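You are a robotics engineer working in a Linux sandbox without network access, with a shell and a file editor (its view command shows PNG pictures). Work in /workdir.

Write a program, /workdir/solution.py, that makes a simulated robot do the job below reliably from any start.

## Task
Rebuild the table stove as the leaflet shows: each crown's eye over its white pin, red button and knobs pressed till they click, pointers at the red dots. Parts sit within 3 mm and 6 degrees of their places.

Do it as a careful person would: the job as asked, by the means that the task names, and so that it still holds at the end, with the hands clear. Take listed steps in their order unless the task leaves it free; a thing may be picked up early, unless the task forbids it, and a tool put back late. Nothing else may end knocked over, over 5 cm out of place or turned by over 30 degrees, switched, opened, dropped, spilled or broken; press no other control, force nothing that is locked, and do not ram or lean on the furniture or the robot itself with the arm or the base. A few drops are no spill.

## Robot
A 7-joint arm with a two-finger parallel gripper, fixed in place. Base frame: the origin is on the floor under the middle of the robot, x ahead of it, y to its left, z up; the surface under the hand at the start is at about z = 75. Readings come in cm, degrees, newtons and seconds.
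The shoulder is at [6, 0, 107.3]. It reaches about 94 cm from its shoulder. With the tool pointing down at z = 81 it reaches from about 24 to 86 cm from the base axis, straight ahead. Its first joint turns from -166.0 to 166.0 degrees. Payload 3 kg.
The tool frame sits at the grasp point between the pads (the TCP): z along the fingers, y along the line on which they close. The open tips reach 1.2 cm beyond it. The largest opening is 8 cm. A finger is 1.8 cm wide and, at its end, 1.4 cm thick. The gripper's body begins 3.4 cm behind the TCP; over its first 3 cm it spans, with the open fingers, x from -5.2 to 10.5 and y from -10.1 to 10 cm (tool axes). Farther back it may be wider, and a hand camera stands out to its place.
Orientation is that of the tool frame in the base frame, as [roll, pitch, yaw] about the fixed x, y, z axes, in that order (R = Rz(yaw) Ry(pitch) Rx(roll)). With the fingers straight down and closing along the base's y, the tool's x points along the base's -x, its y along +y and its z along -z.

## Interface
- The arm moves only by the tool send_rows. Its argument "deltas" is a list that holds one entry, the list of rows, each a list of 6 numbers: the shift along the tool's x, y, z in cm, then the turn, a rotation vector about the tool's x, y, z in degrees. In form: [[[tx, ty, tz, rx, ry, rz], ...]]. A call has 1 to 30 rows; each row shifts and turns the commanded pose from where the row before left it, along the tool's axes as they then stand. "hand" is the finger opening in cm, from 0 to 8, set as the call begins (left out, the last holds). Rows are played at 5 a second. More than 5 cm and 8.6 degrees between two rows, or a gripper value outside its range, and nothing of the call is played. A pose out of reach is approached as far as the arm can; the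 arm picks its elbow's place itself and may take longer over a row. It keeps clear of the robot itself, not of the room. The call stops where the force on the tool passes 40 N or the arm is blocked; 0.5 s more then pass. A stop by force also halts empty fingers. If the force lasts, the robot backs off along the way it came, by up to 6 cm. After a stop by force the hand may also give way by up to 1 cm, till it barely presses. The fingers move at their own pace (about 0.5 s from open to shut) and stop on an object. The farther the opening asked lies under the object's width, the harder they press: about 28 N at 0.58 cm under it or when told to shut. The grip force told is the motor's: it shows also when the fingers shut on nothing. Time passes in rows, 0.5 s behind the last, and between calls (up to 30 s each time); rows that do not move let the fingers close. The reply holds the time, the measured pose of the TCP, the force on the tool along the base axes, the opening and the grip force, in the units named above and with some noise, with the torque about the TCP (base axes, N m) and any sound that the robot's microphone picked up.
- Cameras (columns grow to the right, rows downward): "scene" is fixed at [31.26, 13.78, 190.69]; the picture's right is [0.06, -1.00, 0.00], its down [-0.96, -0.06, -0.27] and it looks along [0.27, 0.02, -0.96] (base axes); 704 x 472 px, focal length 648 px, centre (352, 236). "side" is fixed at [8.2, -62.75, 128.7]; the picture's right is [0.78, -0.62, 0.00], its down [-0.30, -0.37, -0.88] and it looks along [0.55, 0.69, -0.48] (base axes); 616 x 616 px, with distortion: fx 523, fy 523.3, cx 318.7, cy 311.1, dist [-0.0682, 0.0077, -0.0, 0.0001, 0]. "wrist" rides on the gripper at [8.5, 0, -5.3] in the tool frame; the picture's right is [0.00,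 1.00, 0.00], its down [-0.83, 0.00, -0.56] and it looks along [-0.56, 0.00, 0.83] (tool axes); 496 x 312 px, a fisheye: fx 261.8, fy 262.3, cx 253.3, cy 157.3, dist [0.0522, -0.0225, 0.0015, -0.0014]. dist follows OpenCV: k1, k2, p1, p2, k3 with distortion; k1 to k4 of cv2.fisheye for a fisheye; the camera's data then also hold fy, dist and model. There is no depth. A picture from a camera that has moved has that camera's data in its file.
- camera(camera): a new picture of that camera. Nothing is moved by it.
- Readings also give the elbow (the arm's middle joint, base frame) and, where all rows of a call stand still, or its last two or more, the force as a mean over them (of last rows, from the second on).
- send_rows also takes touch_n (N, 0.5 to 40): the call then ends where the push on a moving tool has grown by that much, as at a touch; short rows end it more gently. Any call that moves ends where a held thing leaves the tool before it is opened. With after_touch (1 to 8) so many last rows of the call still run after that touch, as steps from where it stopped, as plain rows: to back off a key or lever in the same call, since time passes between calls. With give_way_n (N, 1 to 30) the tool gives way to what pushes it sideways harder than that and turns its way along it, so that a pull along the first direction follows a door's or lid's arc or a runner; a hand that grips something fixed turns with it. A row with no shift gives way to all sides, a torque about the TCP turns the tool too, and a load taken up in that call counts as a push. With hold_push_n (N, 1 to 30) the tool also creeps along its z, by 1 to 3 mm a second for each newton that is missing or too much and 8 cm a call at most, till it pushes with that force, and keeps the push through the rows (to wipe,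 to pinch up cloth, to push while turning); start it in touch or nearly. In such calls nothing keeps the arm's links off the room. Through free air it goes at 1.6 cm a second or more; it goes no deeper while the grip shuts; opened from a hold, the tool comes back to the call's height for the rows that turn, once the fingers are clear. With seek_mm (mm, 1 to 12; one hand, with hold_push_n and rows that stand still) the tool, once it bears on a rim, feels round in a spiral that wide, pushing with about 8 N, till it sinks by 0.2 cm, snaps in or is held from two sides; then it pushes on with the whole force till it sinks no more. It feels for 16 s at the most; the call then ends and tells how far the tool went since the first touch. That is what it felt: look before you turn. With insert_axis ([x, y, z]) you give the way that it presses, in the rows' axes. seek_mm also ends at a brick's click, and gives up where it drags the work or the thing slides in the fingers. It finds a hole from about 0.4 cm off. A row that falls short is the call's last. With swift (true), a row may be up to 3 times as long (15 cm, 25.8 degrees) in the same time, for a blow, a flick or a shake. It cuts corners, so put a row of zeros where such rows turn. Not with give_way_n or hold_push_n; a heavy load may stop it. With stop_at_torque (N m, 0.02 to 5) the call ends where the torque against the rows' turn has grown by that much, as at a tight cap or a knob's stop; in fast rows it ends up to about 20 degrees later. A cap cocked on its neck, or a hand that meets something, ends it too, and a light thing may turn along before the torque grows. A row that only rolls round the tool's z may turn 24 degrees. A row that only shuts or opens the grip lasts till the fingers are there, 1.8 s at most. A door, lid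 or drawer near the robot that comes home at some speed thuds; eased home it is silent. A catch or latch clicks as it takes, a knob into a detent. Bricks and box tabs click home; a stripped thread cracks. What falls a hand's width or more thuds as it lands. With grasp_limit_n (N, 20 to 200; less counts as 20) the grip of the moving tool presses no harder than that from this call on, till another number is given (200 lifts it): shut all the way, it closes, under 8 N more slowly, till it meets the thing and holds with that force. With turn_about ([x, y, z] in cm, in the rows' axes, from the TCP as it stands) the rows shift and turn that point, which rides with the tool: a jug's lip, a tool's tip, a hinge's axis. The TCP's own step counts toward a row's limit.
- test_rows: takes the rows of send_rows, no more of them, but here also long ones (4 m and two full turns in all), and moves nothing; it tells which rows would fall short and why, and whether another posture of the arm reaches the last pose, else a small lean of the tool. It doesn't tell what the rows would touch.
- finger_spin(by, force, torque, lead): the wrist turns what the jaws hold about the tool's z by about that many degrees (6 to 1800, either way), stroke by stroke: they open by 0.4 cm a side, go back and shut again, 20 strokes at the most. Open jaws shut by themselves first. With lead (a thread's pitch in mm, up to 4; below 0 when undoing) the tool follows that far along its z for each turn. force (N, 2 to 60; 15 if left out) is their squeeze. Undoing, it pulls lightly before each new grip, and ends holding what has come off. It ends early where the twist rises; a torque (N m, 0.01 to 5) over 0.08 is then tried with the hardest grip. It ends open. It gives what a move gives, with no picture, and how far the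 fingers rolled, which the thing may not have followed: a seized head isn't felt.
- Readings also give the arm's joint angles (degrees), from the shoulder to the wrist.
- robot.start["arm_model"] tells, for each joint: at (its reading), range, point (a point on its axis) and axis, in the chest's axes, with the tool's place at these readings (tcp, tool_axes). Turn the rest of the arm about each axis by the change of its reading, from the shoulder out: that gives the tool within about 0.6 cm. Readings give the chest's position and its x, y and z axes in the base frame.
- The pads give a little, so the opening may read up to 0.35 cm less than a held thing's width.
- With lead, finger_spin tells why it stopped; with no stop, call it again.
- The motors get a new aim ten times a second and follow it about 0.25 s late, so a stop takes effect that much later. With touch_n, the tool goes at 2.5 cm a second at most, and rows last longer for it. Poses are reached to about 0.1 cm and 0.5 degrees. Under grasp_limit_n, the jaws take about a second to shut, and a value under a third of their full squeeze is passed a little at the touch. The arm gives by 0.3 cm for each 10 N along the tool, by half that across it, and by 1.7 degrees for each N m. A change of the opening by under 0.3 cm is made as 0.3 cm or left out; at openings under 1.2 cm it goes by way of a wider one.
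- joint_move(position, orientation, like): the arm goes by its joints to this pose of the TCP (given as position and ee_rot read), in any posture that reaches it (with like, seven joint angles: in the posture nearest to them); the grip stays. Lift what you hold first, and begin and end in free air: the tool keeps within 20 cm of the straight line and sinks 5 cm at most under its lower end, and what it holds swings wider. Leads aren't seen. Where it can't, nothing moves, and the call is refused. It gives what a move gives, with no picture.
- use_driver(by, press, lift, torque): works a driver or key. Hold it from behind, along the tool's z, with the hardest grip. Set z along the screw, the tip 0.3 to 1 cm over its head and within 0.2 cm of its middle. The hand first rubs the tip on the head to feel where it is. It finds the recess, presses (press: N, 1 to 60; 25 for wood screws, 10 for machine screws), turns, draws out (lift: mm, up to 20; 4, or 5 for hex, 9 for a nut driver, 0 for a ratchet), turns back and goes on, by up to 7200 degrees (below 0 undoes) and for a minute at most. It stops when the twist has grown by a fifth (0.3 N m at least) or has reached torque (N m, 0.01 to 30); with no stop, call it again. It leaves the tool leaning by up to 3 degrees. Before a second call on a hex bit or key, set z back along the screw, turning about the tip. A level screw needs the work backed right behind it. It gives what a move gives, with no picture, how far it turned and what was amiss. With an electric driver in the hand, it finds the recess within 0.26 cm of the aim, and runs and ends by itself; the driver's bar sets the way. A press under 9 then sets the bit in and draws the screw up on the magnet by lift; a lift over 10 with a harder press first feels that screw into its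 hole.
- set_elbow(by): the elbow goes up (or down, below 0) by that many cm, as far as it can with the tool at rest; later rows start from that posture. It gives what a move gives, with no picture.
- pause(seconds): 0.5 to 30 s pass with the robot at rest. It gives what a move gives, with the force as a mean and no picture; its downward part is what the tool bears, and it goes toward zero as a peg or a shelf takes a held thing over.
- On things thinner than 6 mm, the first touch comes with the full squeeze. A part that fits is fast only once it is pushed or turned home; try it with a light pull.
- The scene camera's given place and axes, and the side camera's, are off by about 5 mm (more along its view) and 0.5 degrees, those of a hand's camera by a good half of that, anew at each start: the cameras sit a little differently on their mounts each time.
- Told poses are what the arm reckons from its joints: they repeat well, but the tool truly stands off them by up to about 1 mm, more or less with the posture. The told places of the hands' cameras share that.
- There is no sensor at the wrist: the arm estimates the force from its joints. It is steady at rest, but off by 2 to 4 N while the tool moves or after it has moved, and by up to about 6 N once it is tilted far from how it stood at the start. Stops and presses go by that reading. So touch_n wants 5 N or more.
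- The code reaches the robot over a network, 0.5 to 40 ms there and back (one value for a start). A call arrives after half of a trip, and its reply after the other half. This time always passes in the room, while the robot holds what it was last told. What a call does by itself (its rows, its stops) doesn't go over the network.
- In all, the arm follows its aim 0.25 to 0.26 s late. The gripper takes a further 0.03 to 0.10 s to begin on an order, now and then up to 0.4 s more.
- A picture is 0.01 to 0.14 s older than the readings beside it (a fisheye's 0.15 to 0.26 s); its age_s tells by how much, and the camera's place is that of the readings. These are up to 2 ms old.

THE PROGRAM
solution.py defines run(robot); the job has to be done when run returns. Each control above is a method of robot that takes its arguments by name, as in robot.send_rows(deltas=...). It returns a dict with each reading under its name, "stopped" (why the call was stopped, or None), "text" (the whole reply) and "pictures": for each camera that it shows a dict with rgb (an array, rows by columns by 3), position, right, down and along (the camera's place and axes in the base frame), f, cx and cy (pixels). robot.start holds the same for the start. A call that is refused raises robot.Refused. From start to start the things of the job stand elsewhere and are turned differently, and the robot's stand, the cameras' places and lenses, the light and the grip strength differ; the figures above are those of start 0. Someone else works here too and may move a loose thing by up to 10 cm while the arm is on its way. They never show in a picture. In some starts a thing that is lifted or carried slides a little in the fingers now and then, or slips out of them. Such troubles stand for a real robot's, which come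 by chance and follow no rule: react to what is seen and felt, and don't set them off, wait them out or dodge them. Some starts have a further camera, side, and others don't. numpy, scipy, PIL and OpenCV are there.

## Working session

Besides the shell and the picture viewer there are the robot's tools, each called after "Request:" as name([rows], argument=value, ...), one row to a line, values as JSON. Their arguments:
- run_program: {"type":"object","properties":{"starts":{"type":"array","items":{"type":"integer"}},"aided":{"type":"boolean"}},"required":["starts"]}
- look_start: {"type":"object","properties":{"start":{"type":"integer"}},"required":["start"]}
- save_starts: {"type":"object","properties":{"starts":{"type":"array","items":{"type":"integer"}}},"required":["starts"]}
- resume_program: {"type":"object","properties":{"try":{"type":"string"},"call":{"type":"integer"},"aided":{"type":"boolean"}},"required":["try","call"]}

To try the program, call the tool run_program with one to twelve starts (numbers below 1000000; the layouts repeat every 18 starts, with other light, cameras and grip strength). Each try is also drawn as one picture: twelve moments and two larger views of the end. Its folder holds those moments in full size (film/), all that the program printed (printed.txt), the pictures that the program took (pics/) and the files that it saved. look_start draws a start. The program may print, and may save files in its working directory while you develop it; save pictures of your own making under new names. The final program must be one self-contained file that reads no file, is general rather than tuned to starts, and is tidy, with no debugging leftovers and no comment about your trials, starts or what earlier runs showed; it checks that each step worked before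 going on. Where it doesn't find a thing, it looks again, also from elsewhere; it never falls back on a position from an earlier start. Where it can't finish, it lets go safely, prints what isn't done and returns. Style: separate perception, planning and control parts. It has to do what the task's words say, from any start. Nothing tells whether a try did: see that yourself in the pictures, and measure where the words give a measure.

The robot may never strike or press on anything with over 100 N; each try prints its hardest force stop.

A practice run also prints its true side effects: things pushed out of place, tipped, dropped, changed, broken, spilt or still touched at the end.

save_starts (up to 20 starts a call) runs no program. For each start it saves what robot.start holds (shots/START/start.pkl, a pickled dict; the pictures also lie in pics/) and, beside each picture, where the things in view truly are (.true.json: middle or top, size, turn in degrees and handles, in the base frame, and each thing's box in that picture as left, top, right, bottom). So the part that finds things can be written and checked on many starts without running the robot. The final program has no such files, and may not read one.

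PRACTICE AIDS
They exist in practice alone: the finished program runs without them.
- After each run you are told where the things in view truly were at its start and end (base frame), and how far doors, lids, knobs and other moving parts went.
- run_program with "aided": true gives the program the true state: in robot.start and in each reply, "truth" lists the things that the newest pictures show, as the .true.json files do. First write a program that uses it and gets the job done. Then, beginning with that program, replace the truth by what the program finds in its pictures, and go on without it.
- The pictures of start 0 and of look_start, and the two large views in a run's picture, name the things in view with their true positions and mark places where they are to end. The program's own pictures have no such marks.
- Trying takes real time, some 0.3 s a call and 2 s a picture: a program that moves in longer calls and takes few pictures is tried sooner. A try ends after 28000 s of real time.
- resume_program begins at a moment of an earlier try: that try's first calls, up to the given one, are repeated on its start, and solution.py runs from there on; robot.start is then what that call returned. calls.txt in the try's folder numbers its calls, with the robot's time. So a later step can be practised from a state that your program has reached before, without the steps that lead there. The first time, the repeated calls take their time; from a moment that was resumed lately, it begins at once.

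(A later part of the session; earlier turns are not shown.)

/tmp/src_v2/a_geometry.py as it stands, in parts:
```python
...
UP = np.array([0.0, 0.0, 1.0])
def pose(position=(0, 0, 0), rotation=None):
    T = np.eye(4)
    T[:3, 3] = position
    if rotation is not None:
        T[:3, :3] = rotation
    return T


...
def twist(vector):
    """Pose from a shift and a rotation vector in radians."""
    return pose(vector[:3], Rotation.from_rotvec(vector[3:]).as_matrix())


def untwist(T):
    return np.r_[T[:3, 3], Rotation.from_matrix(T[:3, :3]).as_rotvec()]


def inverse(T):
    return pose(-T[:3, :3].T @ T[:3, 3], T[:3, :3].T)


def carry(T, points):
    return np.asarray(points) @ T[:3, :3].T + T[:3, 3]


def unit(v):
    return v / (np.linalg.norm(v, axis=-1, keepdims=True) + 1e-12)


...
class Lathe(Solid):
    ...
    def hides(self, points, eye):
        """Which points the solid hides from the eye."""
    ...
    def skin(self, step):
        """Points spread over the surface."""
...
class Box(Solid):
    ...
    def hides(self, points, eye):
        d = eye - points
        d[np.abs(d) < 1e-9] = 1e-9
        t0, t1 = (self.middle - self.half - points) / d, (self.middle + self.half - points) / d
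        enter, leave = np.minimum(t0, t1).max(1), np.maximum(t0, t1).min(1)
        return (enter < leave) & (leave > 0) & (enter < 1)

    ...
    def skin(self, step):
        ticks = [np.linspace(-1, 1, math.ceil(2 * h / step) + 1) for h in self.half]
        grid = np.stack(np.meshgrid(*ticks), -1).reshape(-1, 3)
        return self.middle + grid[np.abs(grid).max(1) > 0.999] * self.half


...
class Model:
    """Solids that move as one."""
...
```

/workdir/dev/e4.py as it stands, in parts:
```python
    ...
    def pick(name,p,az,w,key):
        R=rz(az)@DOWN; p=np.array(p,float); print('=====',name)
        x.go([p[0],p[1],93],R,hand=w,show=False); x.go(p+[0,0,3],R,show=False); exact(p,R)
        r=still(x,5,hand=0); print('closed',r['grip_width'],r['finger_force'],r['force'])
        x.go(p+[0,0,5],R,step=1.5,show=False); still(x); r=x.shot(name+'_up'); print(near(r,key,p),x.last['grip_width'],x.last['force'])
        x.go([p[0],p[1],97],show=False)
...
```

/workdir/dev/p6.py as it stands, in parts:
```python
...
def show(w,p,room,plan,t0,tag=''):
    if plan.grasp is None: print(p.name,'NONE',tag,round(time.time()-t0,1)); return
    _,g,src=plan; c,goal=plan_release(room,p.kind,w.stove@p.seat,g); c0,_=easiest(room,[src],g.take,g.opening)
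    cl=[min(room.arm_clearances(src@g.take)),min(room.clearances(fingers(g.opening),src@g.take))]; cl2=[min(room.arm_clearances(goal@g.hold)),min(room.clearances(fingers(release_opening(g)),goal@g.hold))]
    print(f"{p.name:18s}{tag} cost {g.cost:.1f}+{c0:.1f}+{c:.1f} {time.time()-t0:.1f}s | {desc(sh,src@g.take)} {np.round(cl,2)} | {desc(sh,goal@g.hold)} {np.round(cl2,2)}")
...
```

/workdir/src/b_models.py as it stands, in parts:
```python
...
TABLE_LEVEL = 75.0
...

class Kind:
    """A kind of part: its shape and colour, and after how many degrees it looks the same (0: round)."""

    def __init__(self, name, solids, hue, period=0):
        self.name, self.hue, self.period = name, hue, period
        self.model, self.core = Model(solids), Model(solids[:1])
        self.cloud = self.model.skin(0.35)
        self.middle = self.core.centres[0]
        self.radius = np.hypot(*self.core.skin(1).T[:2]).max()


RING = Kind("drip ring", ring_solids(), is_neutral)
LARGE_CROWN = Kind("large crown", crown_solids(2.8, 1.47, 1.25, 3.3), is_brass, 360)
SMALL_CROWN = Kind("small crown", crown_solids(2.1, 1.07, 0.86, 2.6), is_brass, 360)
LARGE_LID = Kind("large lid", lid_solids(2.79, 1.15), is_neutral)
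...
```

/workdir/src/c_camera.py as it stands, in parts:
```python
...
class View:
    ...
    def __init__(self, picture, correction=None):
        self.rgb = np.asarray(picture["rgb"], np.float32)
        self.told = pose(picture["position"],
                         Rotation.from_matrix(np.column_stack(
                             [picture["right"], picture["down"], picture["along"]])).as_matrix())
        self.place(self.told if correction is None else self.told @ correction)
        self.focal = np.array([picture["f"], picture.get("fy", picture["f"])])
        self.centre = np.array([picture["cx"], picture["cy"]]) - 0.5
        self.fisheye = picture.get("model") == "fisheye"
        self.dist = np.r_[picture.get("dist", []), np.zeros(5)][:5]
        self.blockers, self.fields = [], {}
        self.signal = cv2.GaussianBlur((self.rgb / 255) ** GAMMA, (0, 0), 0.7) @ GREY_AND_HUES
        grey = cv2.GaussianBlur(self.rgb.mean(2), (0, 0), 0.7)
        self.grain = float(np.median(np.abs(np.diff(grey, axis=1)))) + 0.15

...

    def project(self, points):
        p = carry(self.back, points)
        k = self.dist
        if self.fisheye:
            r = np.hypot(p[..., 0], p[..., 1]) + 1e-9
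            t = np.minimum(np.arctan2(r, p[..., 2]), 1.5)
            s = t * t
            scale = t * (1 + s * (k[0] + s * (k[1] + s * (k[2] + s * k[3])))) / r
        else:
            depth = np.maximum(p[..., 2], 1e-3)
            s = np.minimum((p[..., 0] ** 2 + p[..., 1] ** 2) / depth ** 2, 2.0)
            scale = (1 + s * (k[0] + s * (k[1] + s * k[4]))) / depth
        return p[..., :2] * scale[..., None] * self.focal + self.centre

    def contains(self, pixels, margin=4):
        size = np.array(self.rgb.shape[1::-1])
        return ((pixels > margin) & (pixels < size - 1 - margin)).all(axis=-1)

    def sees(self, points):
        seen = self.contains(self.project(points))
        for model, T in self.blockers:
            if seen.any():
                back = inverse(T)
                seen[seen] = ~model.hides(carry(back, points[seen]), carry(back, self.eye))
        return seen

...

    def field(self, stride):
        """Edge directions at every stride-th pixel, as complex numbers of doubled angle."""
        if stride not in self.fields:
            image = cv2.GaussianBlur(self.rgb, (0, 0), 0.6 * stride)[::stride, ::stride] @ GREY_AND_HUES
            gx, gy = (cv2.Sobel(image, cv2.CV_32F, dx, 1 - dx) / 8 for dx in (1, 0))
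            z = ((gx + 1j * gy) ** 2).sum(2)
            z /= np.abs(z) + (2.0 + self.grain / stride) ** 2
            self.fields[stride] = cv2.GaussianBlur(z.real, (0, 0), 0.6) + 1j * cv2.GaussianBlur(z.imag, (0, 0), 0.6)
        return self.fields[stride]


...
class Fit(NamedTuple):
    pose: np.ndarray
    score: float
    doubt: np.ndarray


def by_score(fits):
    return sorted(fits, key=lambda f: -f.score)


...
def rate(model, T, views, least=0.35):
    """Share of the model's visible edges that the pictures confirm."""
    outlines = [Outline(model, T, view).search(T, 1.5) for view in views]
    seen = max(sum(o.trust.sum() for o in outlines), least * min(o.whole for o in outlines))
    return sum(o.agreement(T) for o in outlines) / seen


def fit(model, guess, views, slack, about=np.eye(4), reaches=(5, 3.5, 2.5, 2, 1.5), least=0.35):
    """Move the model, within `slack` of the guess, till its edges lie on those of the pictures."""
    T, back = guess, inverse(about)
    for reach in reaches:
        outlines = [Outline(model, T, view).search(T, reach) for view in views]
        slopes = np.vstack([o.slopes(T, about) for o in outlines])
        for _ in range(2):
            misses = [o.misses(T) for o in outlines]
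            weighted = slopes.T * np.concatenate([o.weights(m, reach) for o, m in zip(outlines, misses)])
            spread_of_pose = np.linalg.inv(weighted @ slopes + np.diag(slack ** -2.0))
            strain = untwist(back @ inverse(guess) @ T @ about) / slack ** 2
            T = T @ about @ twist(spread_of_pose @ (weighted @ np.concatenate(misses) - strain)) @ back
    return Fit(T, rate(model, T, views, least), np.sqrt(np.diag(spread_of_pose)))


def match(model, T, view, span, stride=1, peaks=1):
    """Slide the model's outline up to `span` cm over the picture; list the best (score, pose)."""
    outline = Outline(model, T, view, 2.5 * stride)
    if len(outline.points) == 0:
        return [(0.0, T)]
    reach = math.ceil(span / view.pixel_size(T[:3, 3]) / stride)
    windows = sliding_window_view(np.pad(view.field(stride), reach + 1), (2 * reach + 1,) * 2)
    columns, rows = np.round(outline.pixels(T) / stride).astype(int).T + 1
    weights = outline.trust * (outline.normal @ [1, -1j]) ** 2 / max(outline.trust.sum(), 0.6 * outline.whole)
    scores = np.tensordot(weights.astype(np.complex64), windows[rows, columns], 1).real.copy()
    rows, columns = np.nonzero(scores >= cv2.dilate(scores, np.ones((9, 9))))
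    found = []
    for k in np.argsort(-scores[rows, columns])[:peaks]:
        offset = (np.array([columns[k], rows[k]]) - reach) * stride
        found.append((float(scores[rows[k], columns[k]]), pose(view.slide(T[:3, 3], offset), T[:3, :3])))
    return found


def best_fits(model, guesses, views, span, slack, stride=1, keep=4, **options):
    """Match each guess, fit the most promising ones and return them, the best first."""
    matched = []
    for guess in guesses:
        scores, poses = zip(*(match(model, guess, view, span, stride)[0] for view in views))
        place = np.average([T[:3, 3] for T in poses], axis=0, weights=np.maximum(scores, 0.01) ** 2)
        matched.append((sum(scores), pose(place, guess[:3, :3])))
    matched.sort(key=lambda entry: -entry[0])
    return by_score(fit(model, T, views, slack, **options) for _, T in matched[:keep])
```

View /workdir/v/a.png

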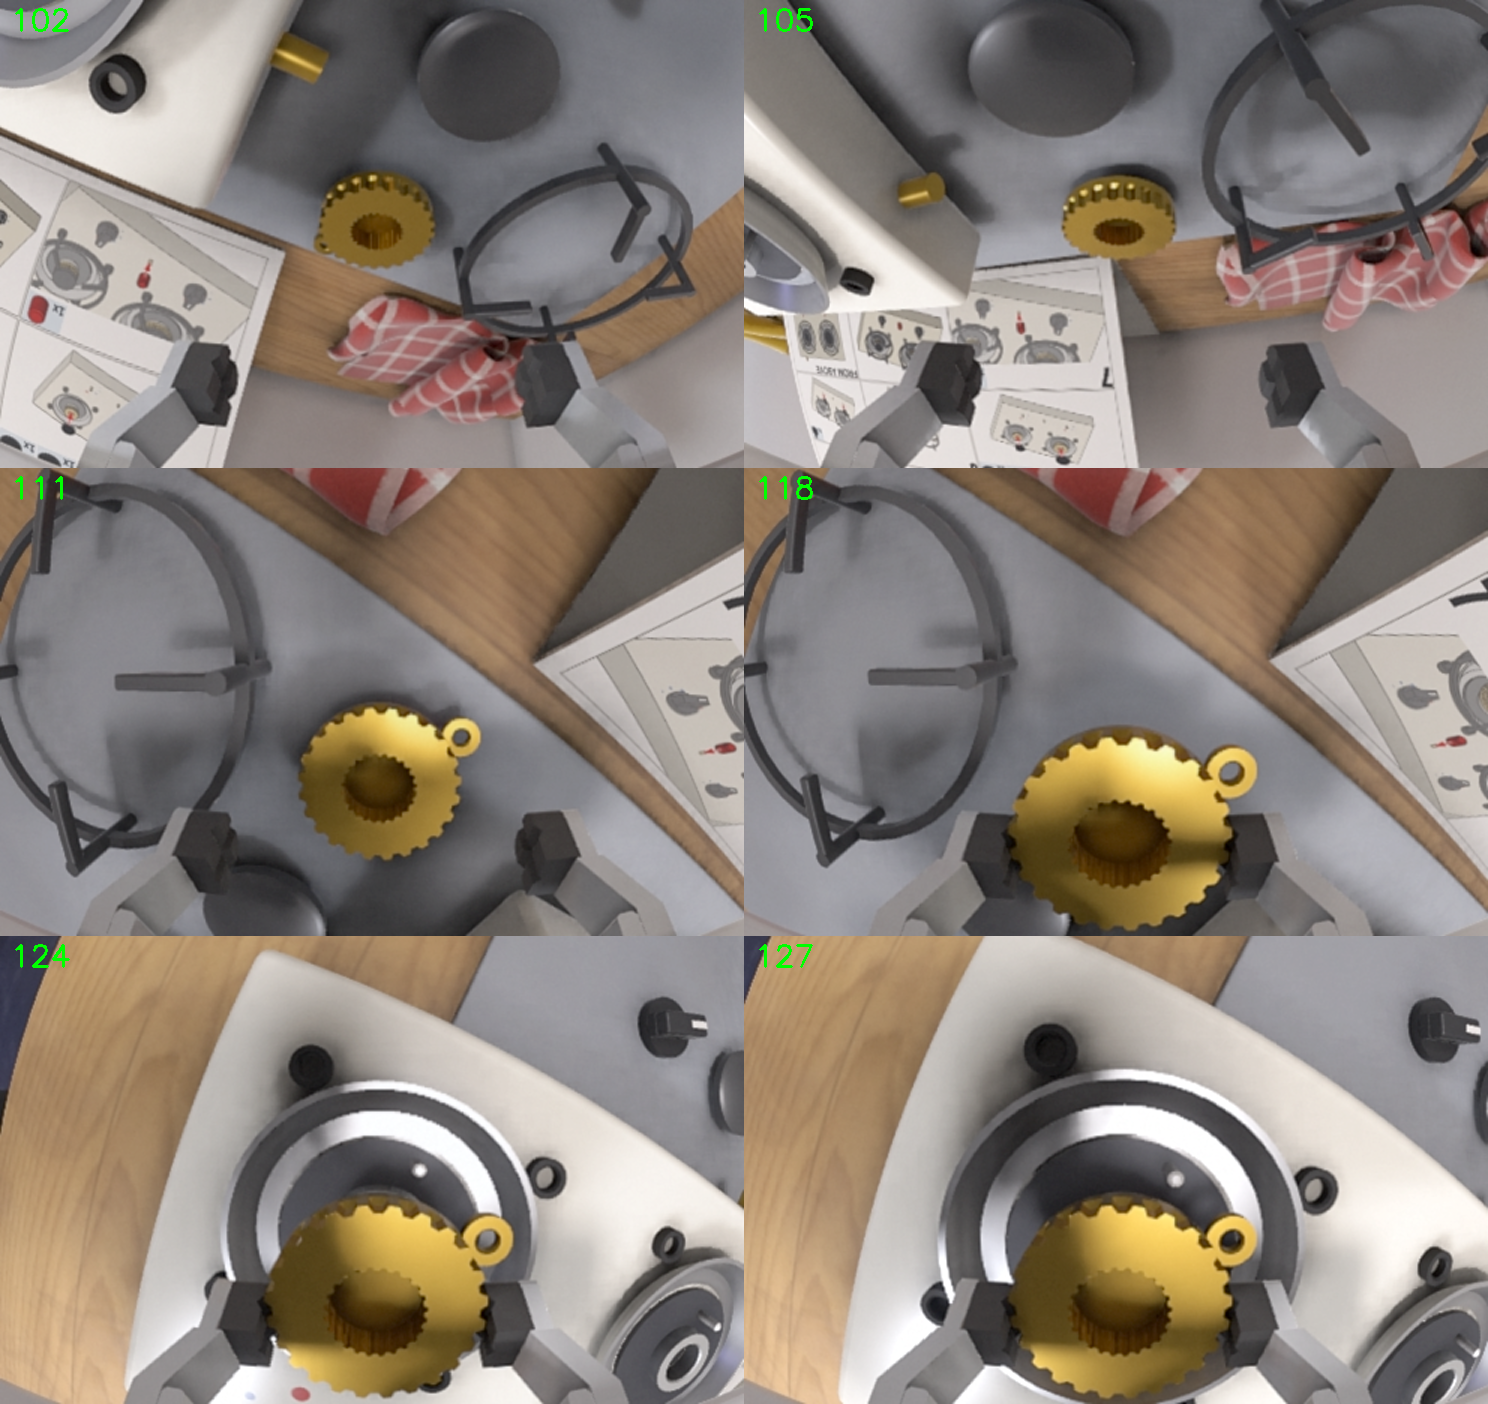

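```bash
cd /workdir && python - <<'P'
def sub(f,a,b):
    s=open(f).read(); assert s.count(a)==1,(f,a,s.count(a)); open(f,'w').write(s.replace(a,b))
def between(f,a,b,new):
    s=open(f).read(); i=s.index(a); j=s.index(b,i) if b else len(s); open(f,'w').write(s[:i]+new+s[j:])
f='src/c_camera.py'
sub(f,'''        self.dist = np.r_[picture.get("dist", []), np.zeros(5)][:5]
        self.blockers, self.fields = [], {}
''','''        dist = np.r_[picture.get("dist", []), np.zeros(5)]
        self.radial = dist[:4] if self.fisheye else np.r_[dist[[0, 1, 4]], 0]
        self.blockers, self.veil, self.fields = [], None, {}
''')
between(f,'    def project(self, points):','    def contains(','''    def veiled(self, mask):
        """The same view with the masked pixels counting as hidden."""
        view = copy.copy(self)
        view.veil = mask
        return view

    def distortion(self, radius):
        s, k = radius * radius, self.radial
        return 1 + s * (k[0] + s * (k[1] + s * (k[2] + s * k[3])))

    def project(self, points):
        p = carry(self.back, points)
        aside = np.hypot(p[..., 0], p[..., 1]) + 1e-9
        angle = np.arctan2(aside, p[..., 2])
        radius = np.minimum(angle, 1.5) if self.fisheye else np.tan(np.minimum(angle, 0.96))
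        return p[..., :2] * (radius * self.distortion(radius) / aside)[..., None] * self.focal + self.centre

    def at_level(self, pixels, level):
        """The points at a height that the pixels show."""
        offset = (np.asarray(pixels) - self.centre) / self.focal
        radius = seen = np.linalg.norm(offset, axis=-1, keepdims=True)
        for _ in range(6):
            radius = seen / self.distortion(radius)
        angle = radius if self.fisheye else np.arctan(radius)
        rays = np.concatenate([unit(offset) * np.sin(angle), np.cos(angle)], axis=-1) @ self.frame[:3, :3].T
        return self.eye + rays * (level - self.eye[2]) / np.minimum(rays[..., 2:], -0.05)

''')
between(f,'    def sees(self, points):','    def field(','''    def pick(self, image, points):
        """The values of an image, as large as the picture, where the points appear."""
        columns, rows = np.round(self.project(points)).astype(int).T
        return image[rows, columns]

    def sees(self, points):
        seen = self.contains(self.project(points))
        if self.veil is not None:
            seen[seen] = ~self.pick(self.veil, points[seen])
        for model, T in self.blockers:
            if seen.any():
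                back = inverse(T)
                seen[seen] = ~model.hides(carry(back, points[seen]), carry(back, self.eye))
        return seen

    def pixel_size(self, point):
        return np.linalg.norm(point - self.eye) / self.focal[0]

    def brush(self, size):
        """A round kernel that is about `size` cm wide on the table in the middle of the picture."""
        width = 2 * max(1, round(size / 2 / self.pixel_size(self.at_level(self.centre, TABLE_LEVEL)))) + 1
        return cv2.getStructuringElement(cv2.MORPH_ELLIPSE, (width, width))

''')
sub(f,'''    score: float
    doubt: np.ndarray
''','''    score: float
''')
sub(f,'''            spread_of_pose = np.linalg.inv(weighted @ slopes + np.diag(slack ** -2.0))
            strain = untwist(back @ inverse(guess) @ T @ about) / slack ** 2
            T = T @ about @ twist(spread_of_pose @ (weighted @ np.concatenate(misses) - strain)) @ back
    return Fit(T, rate(model, T, views, least), np.sqrt(np.diag(spread_of_pose)))
''','''            strain = untwist(back @ inverse(guess) @ T @ about) / slack ** 2
            step = np.linalg.solve(weighted @ slopes + np.diag(slack ** -2.0), weighted @ np.concatenate(misses) - strain)
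            T = T @ about @ twist(step) @ back
    return Fit(T, rate(model, T, views, least))
''')
between(f,'    rows, columns = np.nonzero(scores >=',None,'''    rows, columns = np.nonzero(scores >= cv2.dilate(scores, np.ones((9, 9))))
    best = np.argsort(-scores[rows, columns])[:peaks]
    places = view.at_level(view.project(T[:3, 3]) + (np.c_[columns, rows][best] - reach) * stride, T[2, 3])
    return [Fit(pose(place, T[:3, :3]), float(score)) for place, score in zip(places, scores[rows, columns][best])]


def triangulate(matches, views):
    """The point nearest to each view's line of sight to its match."""
    normal, pull = np.zeros((3, 3)), np.zeros(3)
    for (T, score), view in zip(matches, views):
        ray = unit(T[:3, 3] - view.eye)
        across = (np.eye(3) - np.outer(ray, ray) + 0.05 * np.outer(UP, UP)) * max(score, 0.01) ** 2
        normal, pull = normal + across, pull + across @ T[:3, 3]
    return np.linalg.solve(normal, pull)


def best_fits(model, guesses, views, span, slack, stride=1, keep=4, **options):
    """Match each guess, fit the most promising ones and return them, the best first."""
    matched = []
    for guess in guesses:
        matches = [match(model, guess, view, span, stride)[0] for view in views]
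        matched.append(Fit(pose(triangulate(matches, views), guess[:3, :3]), sum(m.score for m in matches)))
    return by_score(fit(model, T, views, slack, **options) for T, _ in by_score(matched)[:keep])
''')
sub(f,'list the best (score, pose)."""','list the best places."""')
sub(f,'return [(0.0, T)]','return [Fit(T, 0.0)]')
f='src/b_models.py'
between(f,'class Kind:','RING = Kind','''class Kind:
    """A kind of part: a round core, marks that show its turn, and after how many degrees these repeat."""

    def __init__(self, name, solids, hue, period=0):
        self.name, self.hue, self.period = name, hue, period
        self.model, self.core = Model(solids), Model(solids[:1])
        self.marks = Model(solids[1:]) if period else None
        self.cloud = self.model.skin(0.35)
        self.middle = self.core.centres[0]
        self.radius = np.hypot(*self.core.skin(1).T[:2]).max()
        self.wide = self.radius > 5


''')
P
cat dev/p3.py; cat dev/p6.py; ls dev
```

```text
exec(open('/workdir/dev/lib.py').read())
for i in map(int,sys.argv[1:]):
    w=place_of(i); true=[p.pose for p in w.parts]; v=View(st(i)['pictures']['scene'])
    seen=best_fits(FITTINGS,[w.stove],[v],3.5,leeway(2,2,1.5,.01,.01,1))[0]; v.place(w.stove@inverse(seen.pose)@v.frame)
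    w.leaflet=find_leaflet(v,w.board).pose
    out=[]
    for k in MOST_DISTINCT_FIRST:
        s=k.name+': '
        for f in sightings(k,v,w)[:4]:
            d=[np.linalg.norm((carry(T,p.kind.middle)-carry(f.pose,k.middle))[:2]) for T,p in zip(true,w.parts)]; j=np.argmin(d)
            tag='+' if d[j]<1.5 and w.parts[j].kind is k else w.parts[j].kind.name.split()[-1] if d[j]<1.5 else '-'
            if f.score>.3 or tag=='+': s+=f'{f.score:.2f}{tag} '
        out.append(s)
    print(i,'| '.join(out),flush=True)
exec(open('/workdir/dev/lib.py').read())
sh=np.array([6,0,107.3])
def show(w,p,room,plan,t0,tag=''):
    if plan.grasp is None: print(p.name,'NONE',tag,round(time.time()-t0,1)); return
    _,g,src=plan; c,goal=plan_release(room,p.kind,w.stove@p.seat,g); c0,_=easiest(room,[src],g.take,g.opening)
    cl=[min(room.arm_clearances(src@g.take)),min(room.clearances(fingers(g.opening),src@g.take))]; cl2=[min(room.arm_clearances(goal@g.hold)),min(room.clearances(fingers(release_opening(g)),goal@g.hold))]
    print(f"{p.name:18s}{tag} cost {g.cost:.1f}+{c0:.1f}+{c:.1f} {time.time()-t0:.1f}s | {desc(sh,src@g.take)} {np.round(cl,2)} | {desc(sh,goal@g.hold)} {np.round(cl2,2)}")
for i in map(int,sys.argv[1:]):
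    w=place_of(i); print('---',i)
    for p in w.parts:
        t0=time.time(); room=Room(w,sh,p); plan=plan_grasp(room,p,w.stove@p.seat)
        if plan.cost>2.5 or len(sys.argv)<3: show(w,p,room,plan,t0)
        if plan.cost>3.5:
            for q in w.parts:
                if q is not p and not q.seated and gap(q.pose,p.pose)[0]<q.kind.radius+11:
                    keep=q.pose; q.pose=None; t0=time.time(); room=Room(w,sh,p); pl=plan_grasp(room,p,w.stove@p.seat); q.pose=keep
                    if pl.cost<plan.cost-.5: show(w,p,room,pl,t0,' without '+q.name)
        p.pose=w.stove@p.seat; p.seated=True
crops.py
e1.py
e2.py
e3.py
e4.py
e5.py
lib.py
mkplaces.py
mont.py
p1.py
p10.py
p2.py
p3.py
p4.py
p5.py
p6.py
p7.py
p8.py
p9.py
places.pkl
q1.py
q2.py
q3.py
q4.py
q5.py
r1.py
shapefit.py
stove.pkl
t1.py
t2.py
t3.py
t4.py
t5.py
t6.py
tail.py
x_e.py
x_nap.py
x_res.py
xbase.py
```

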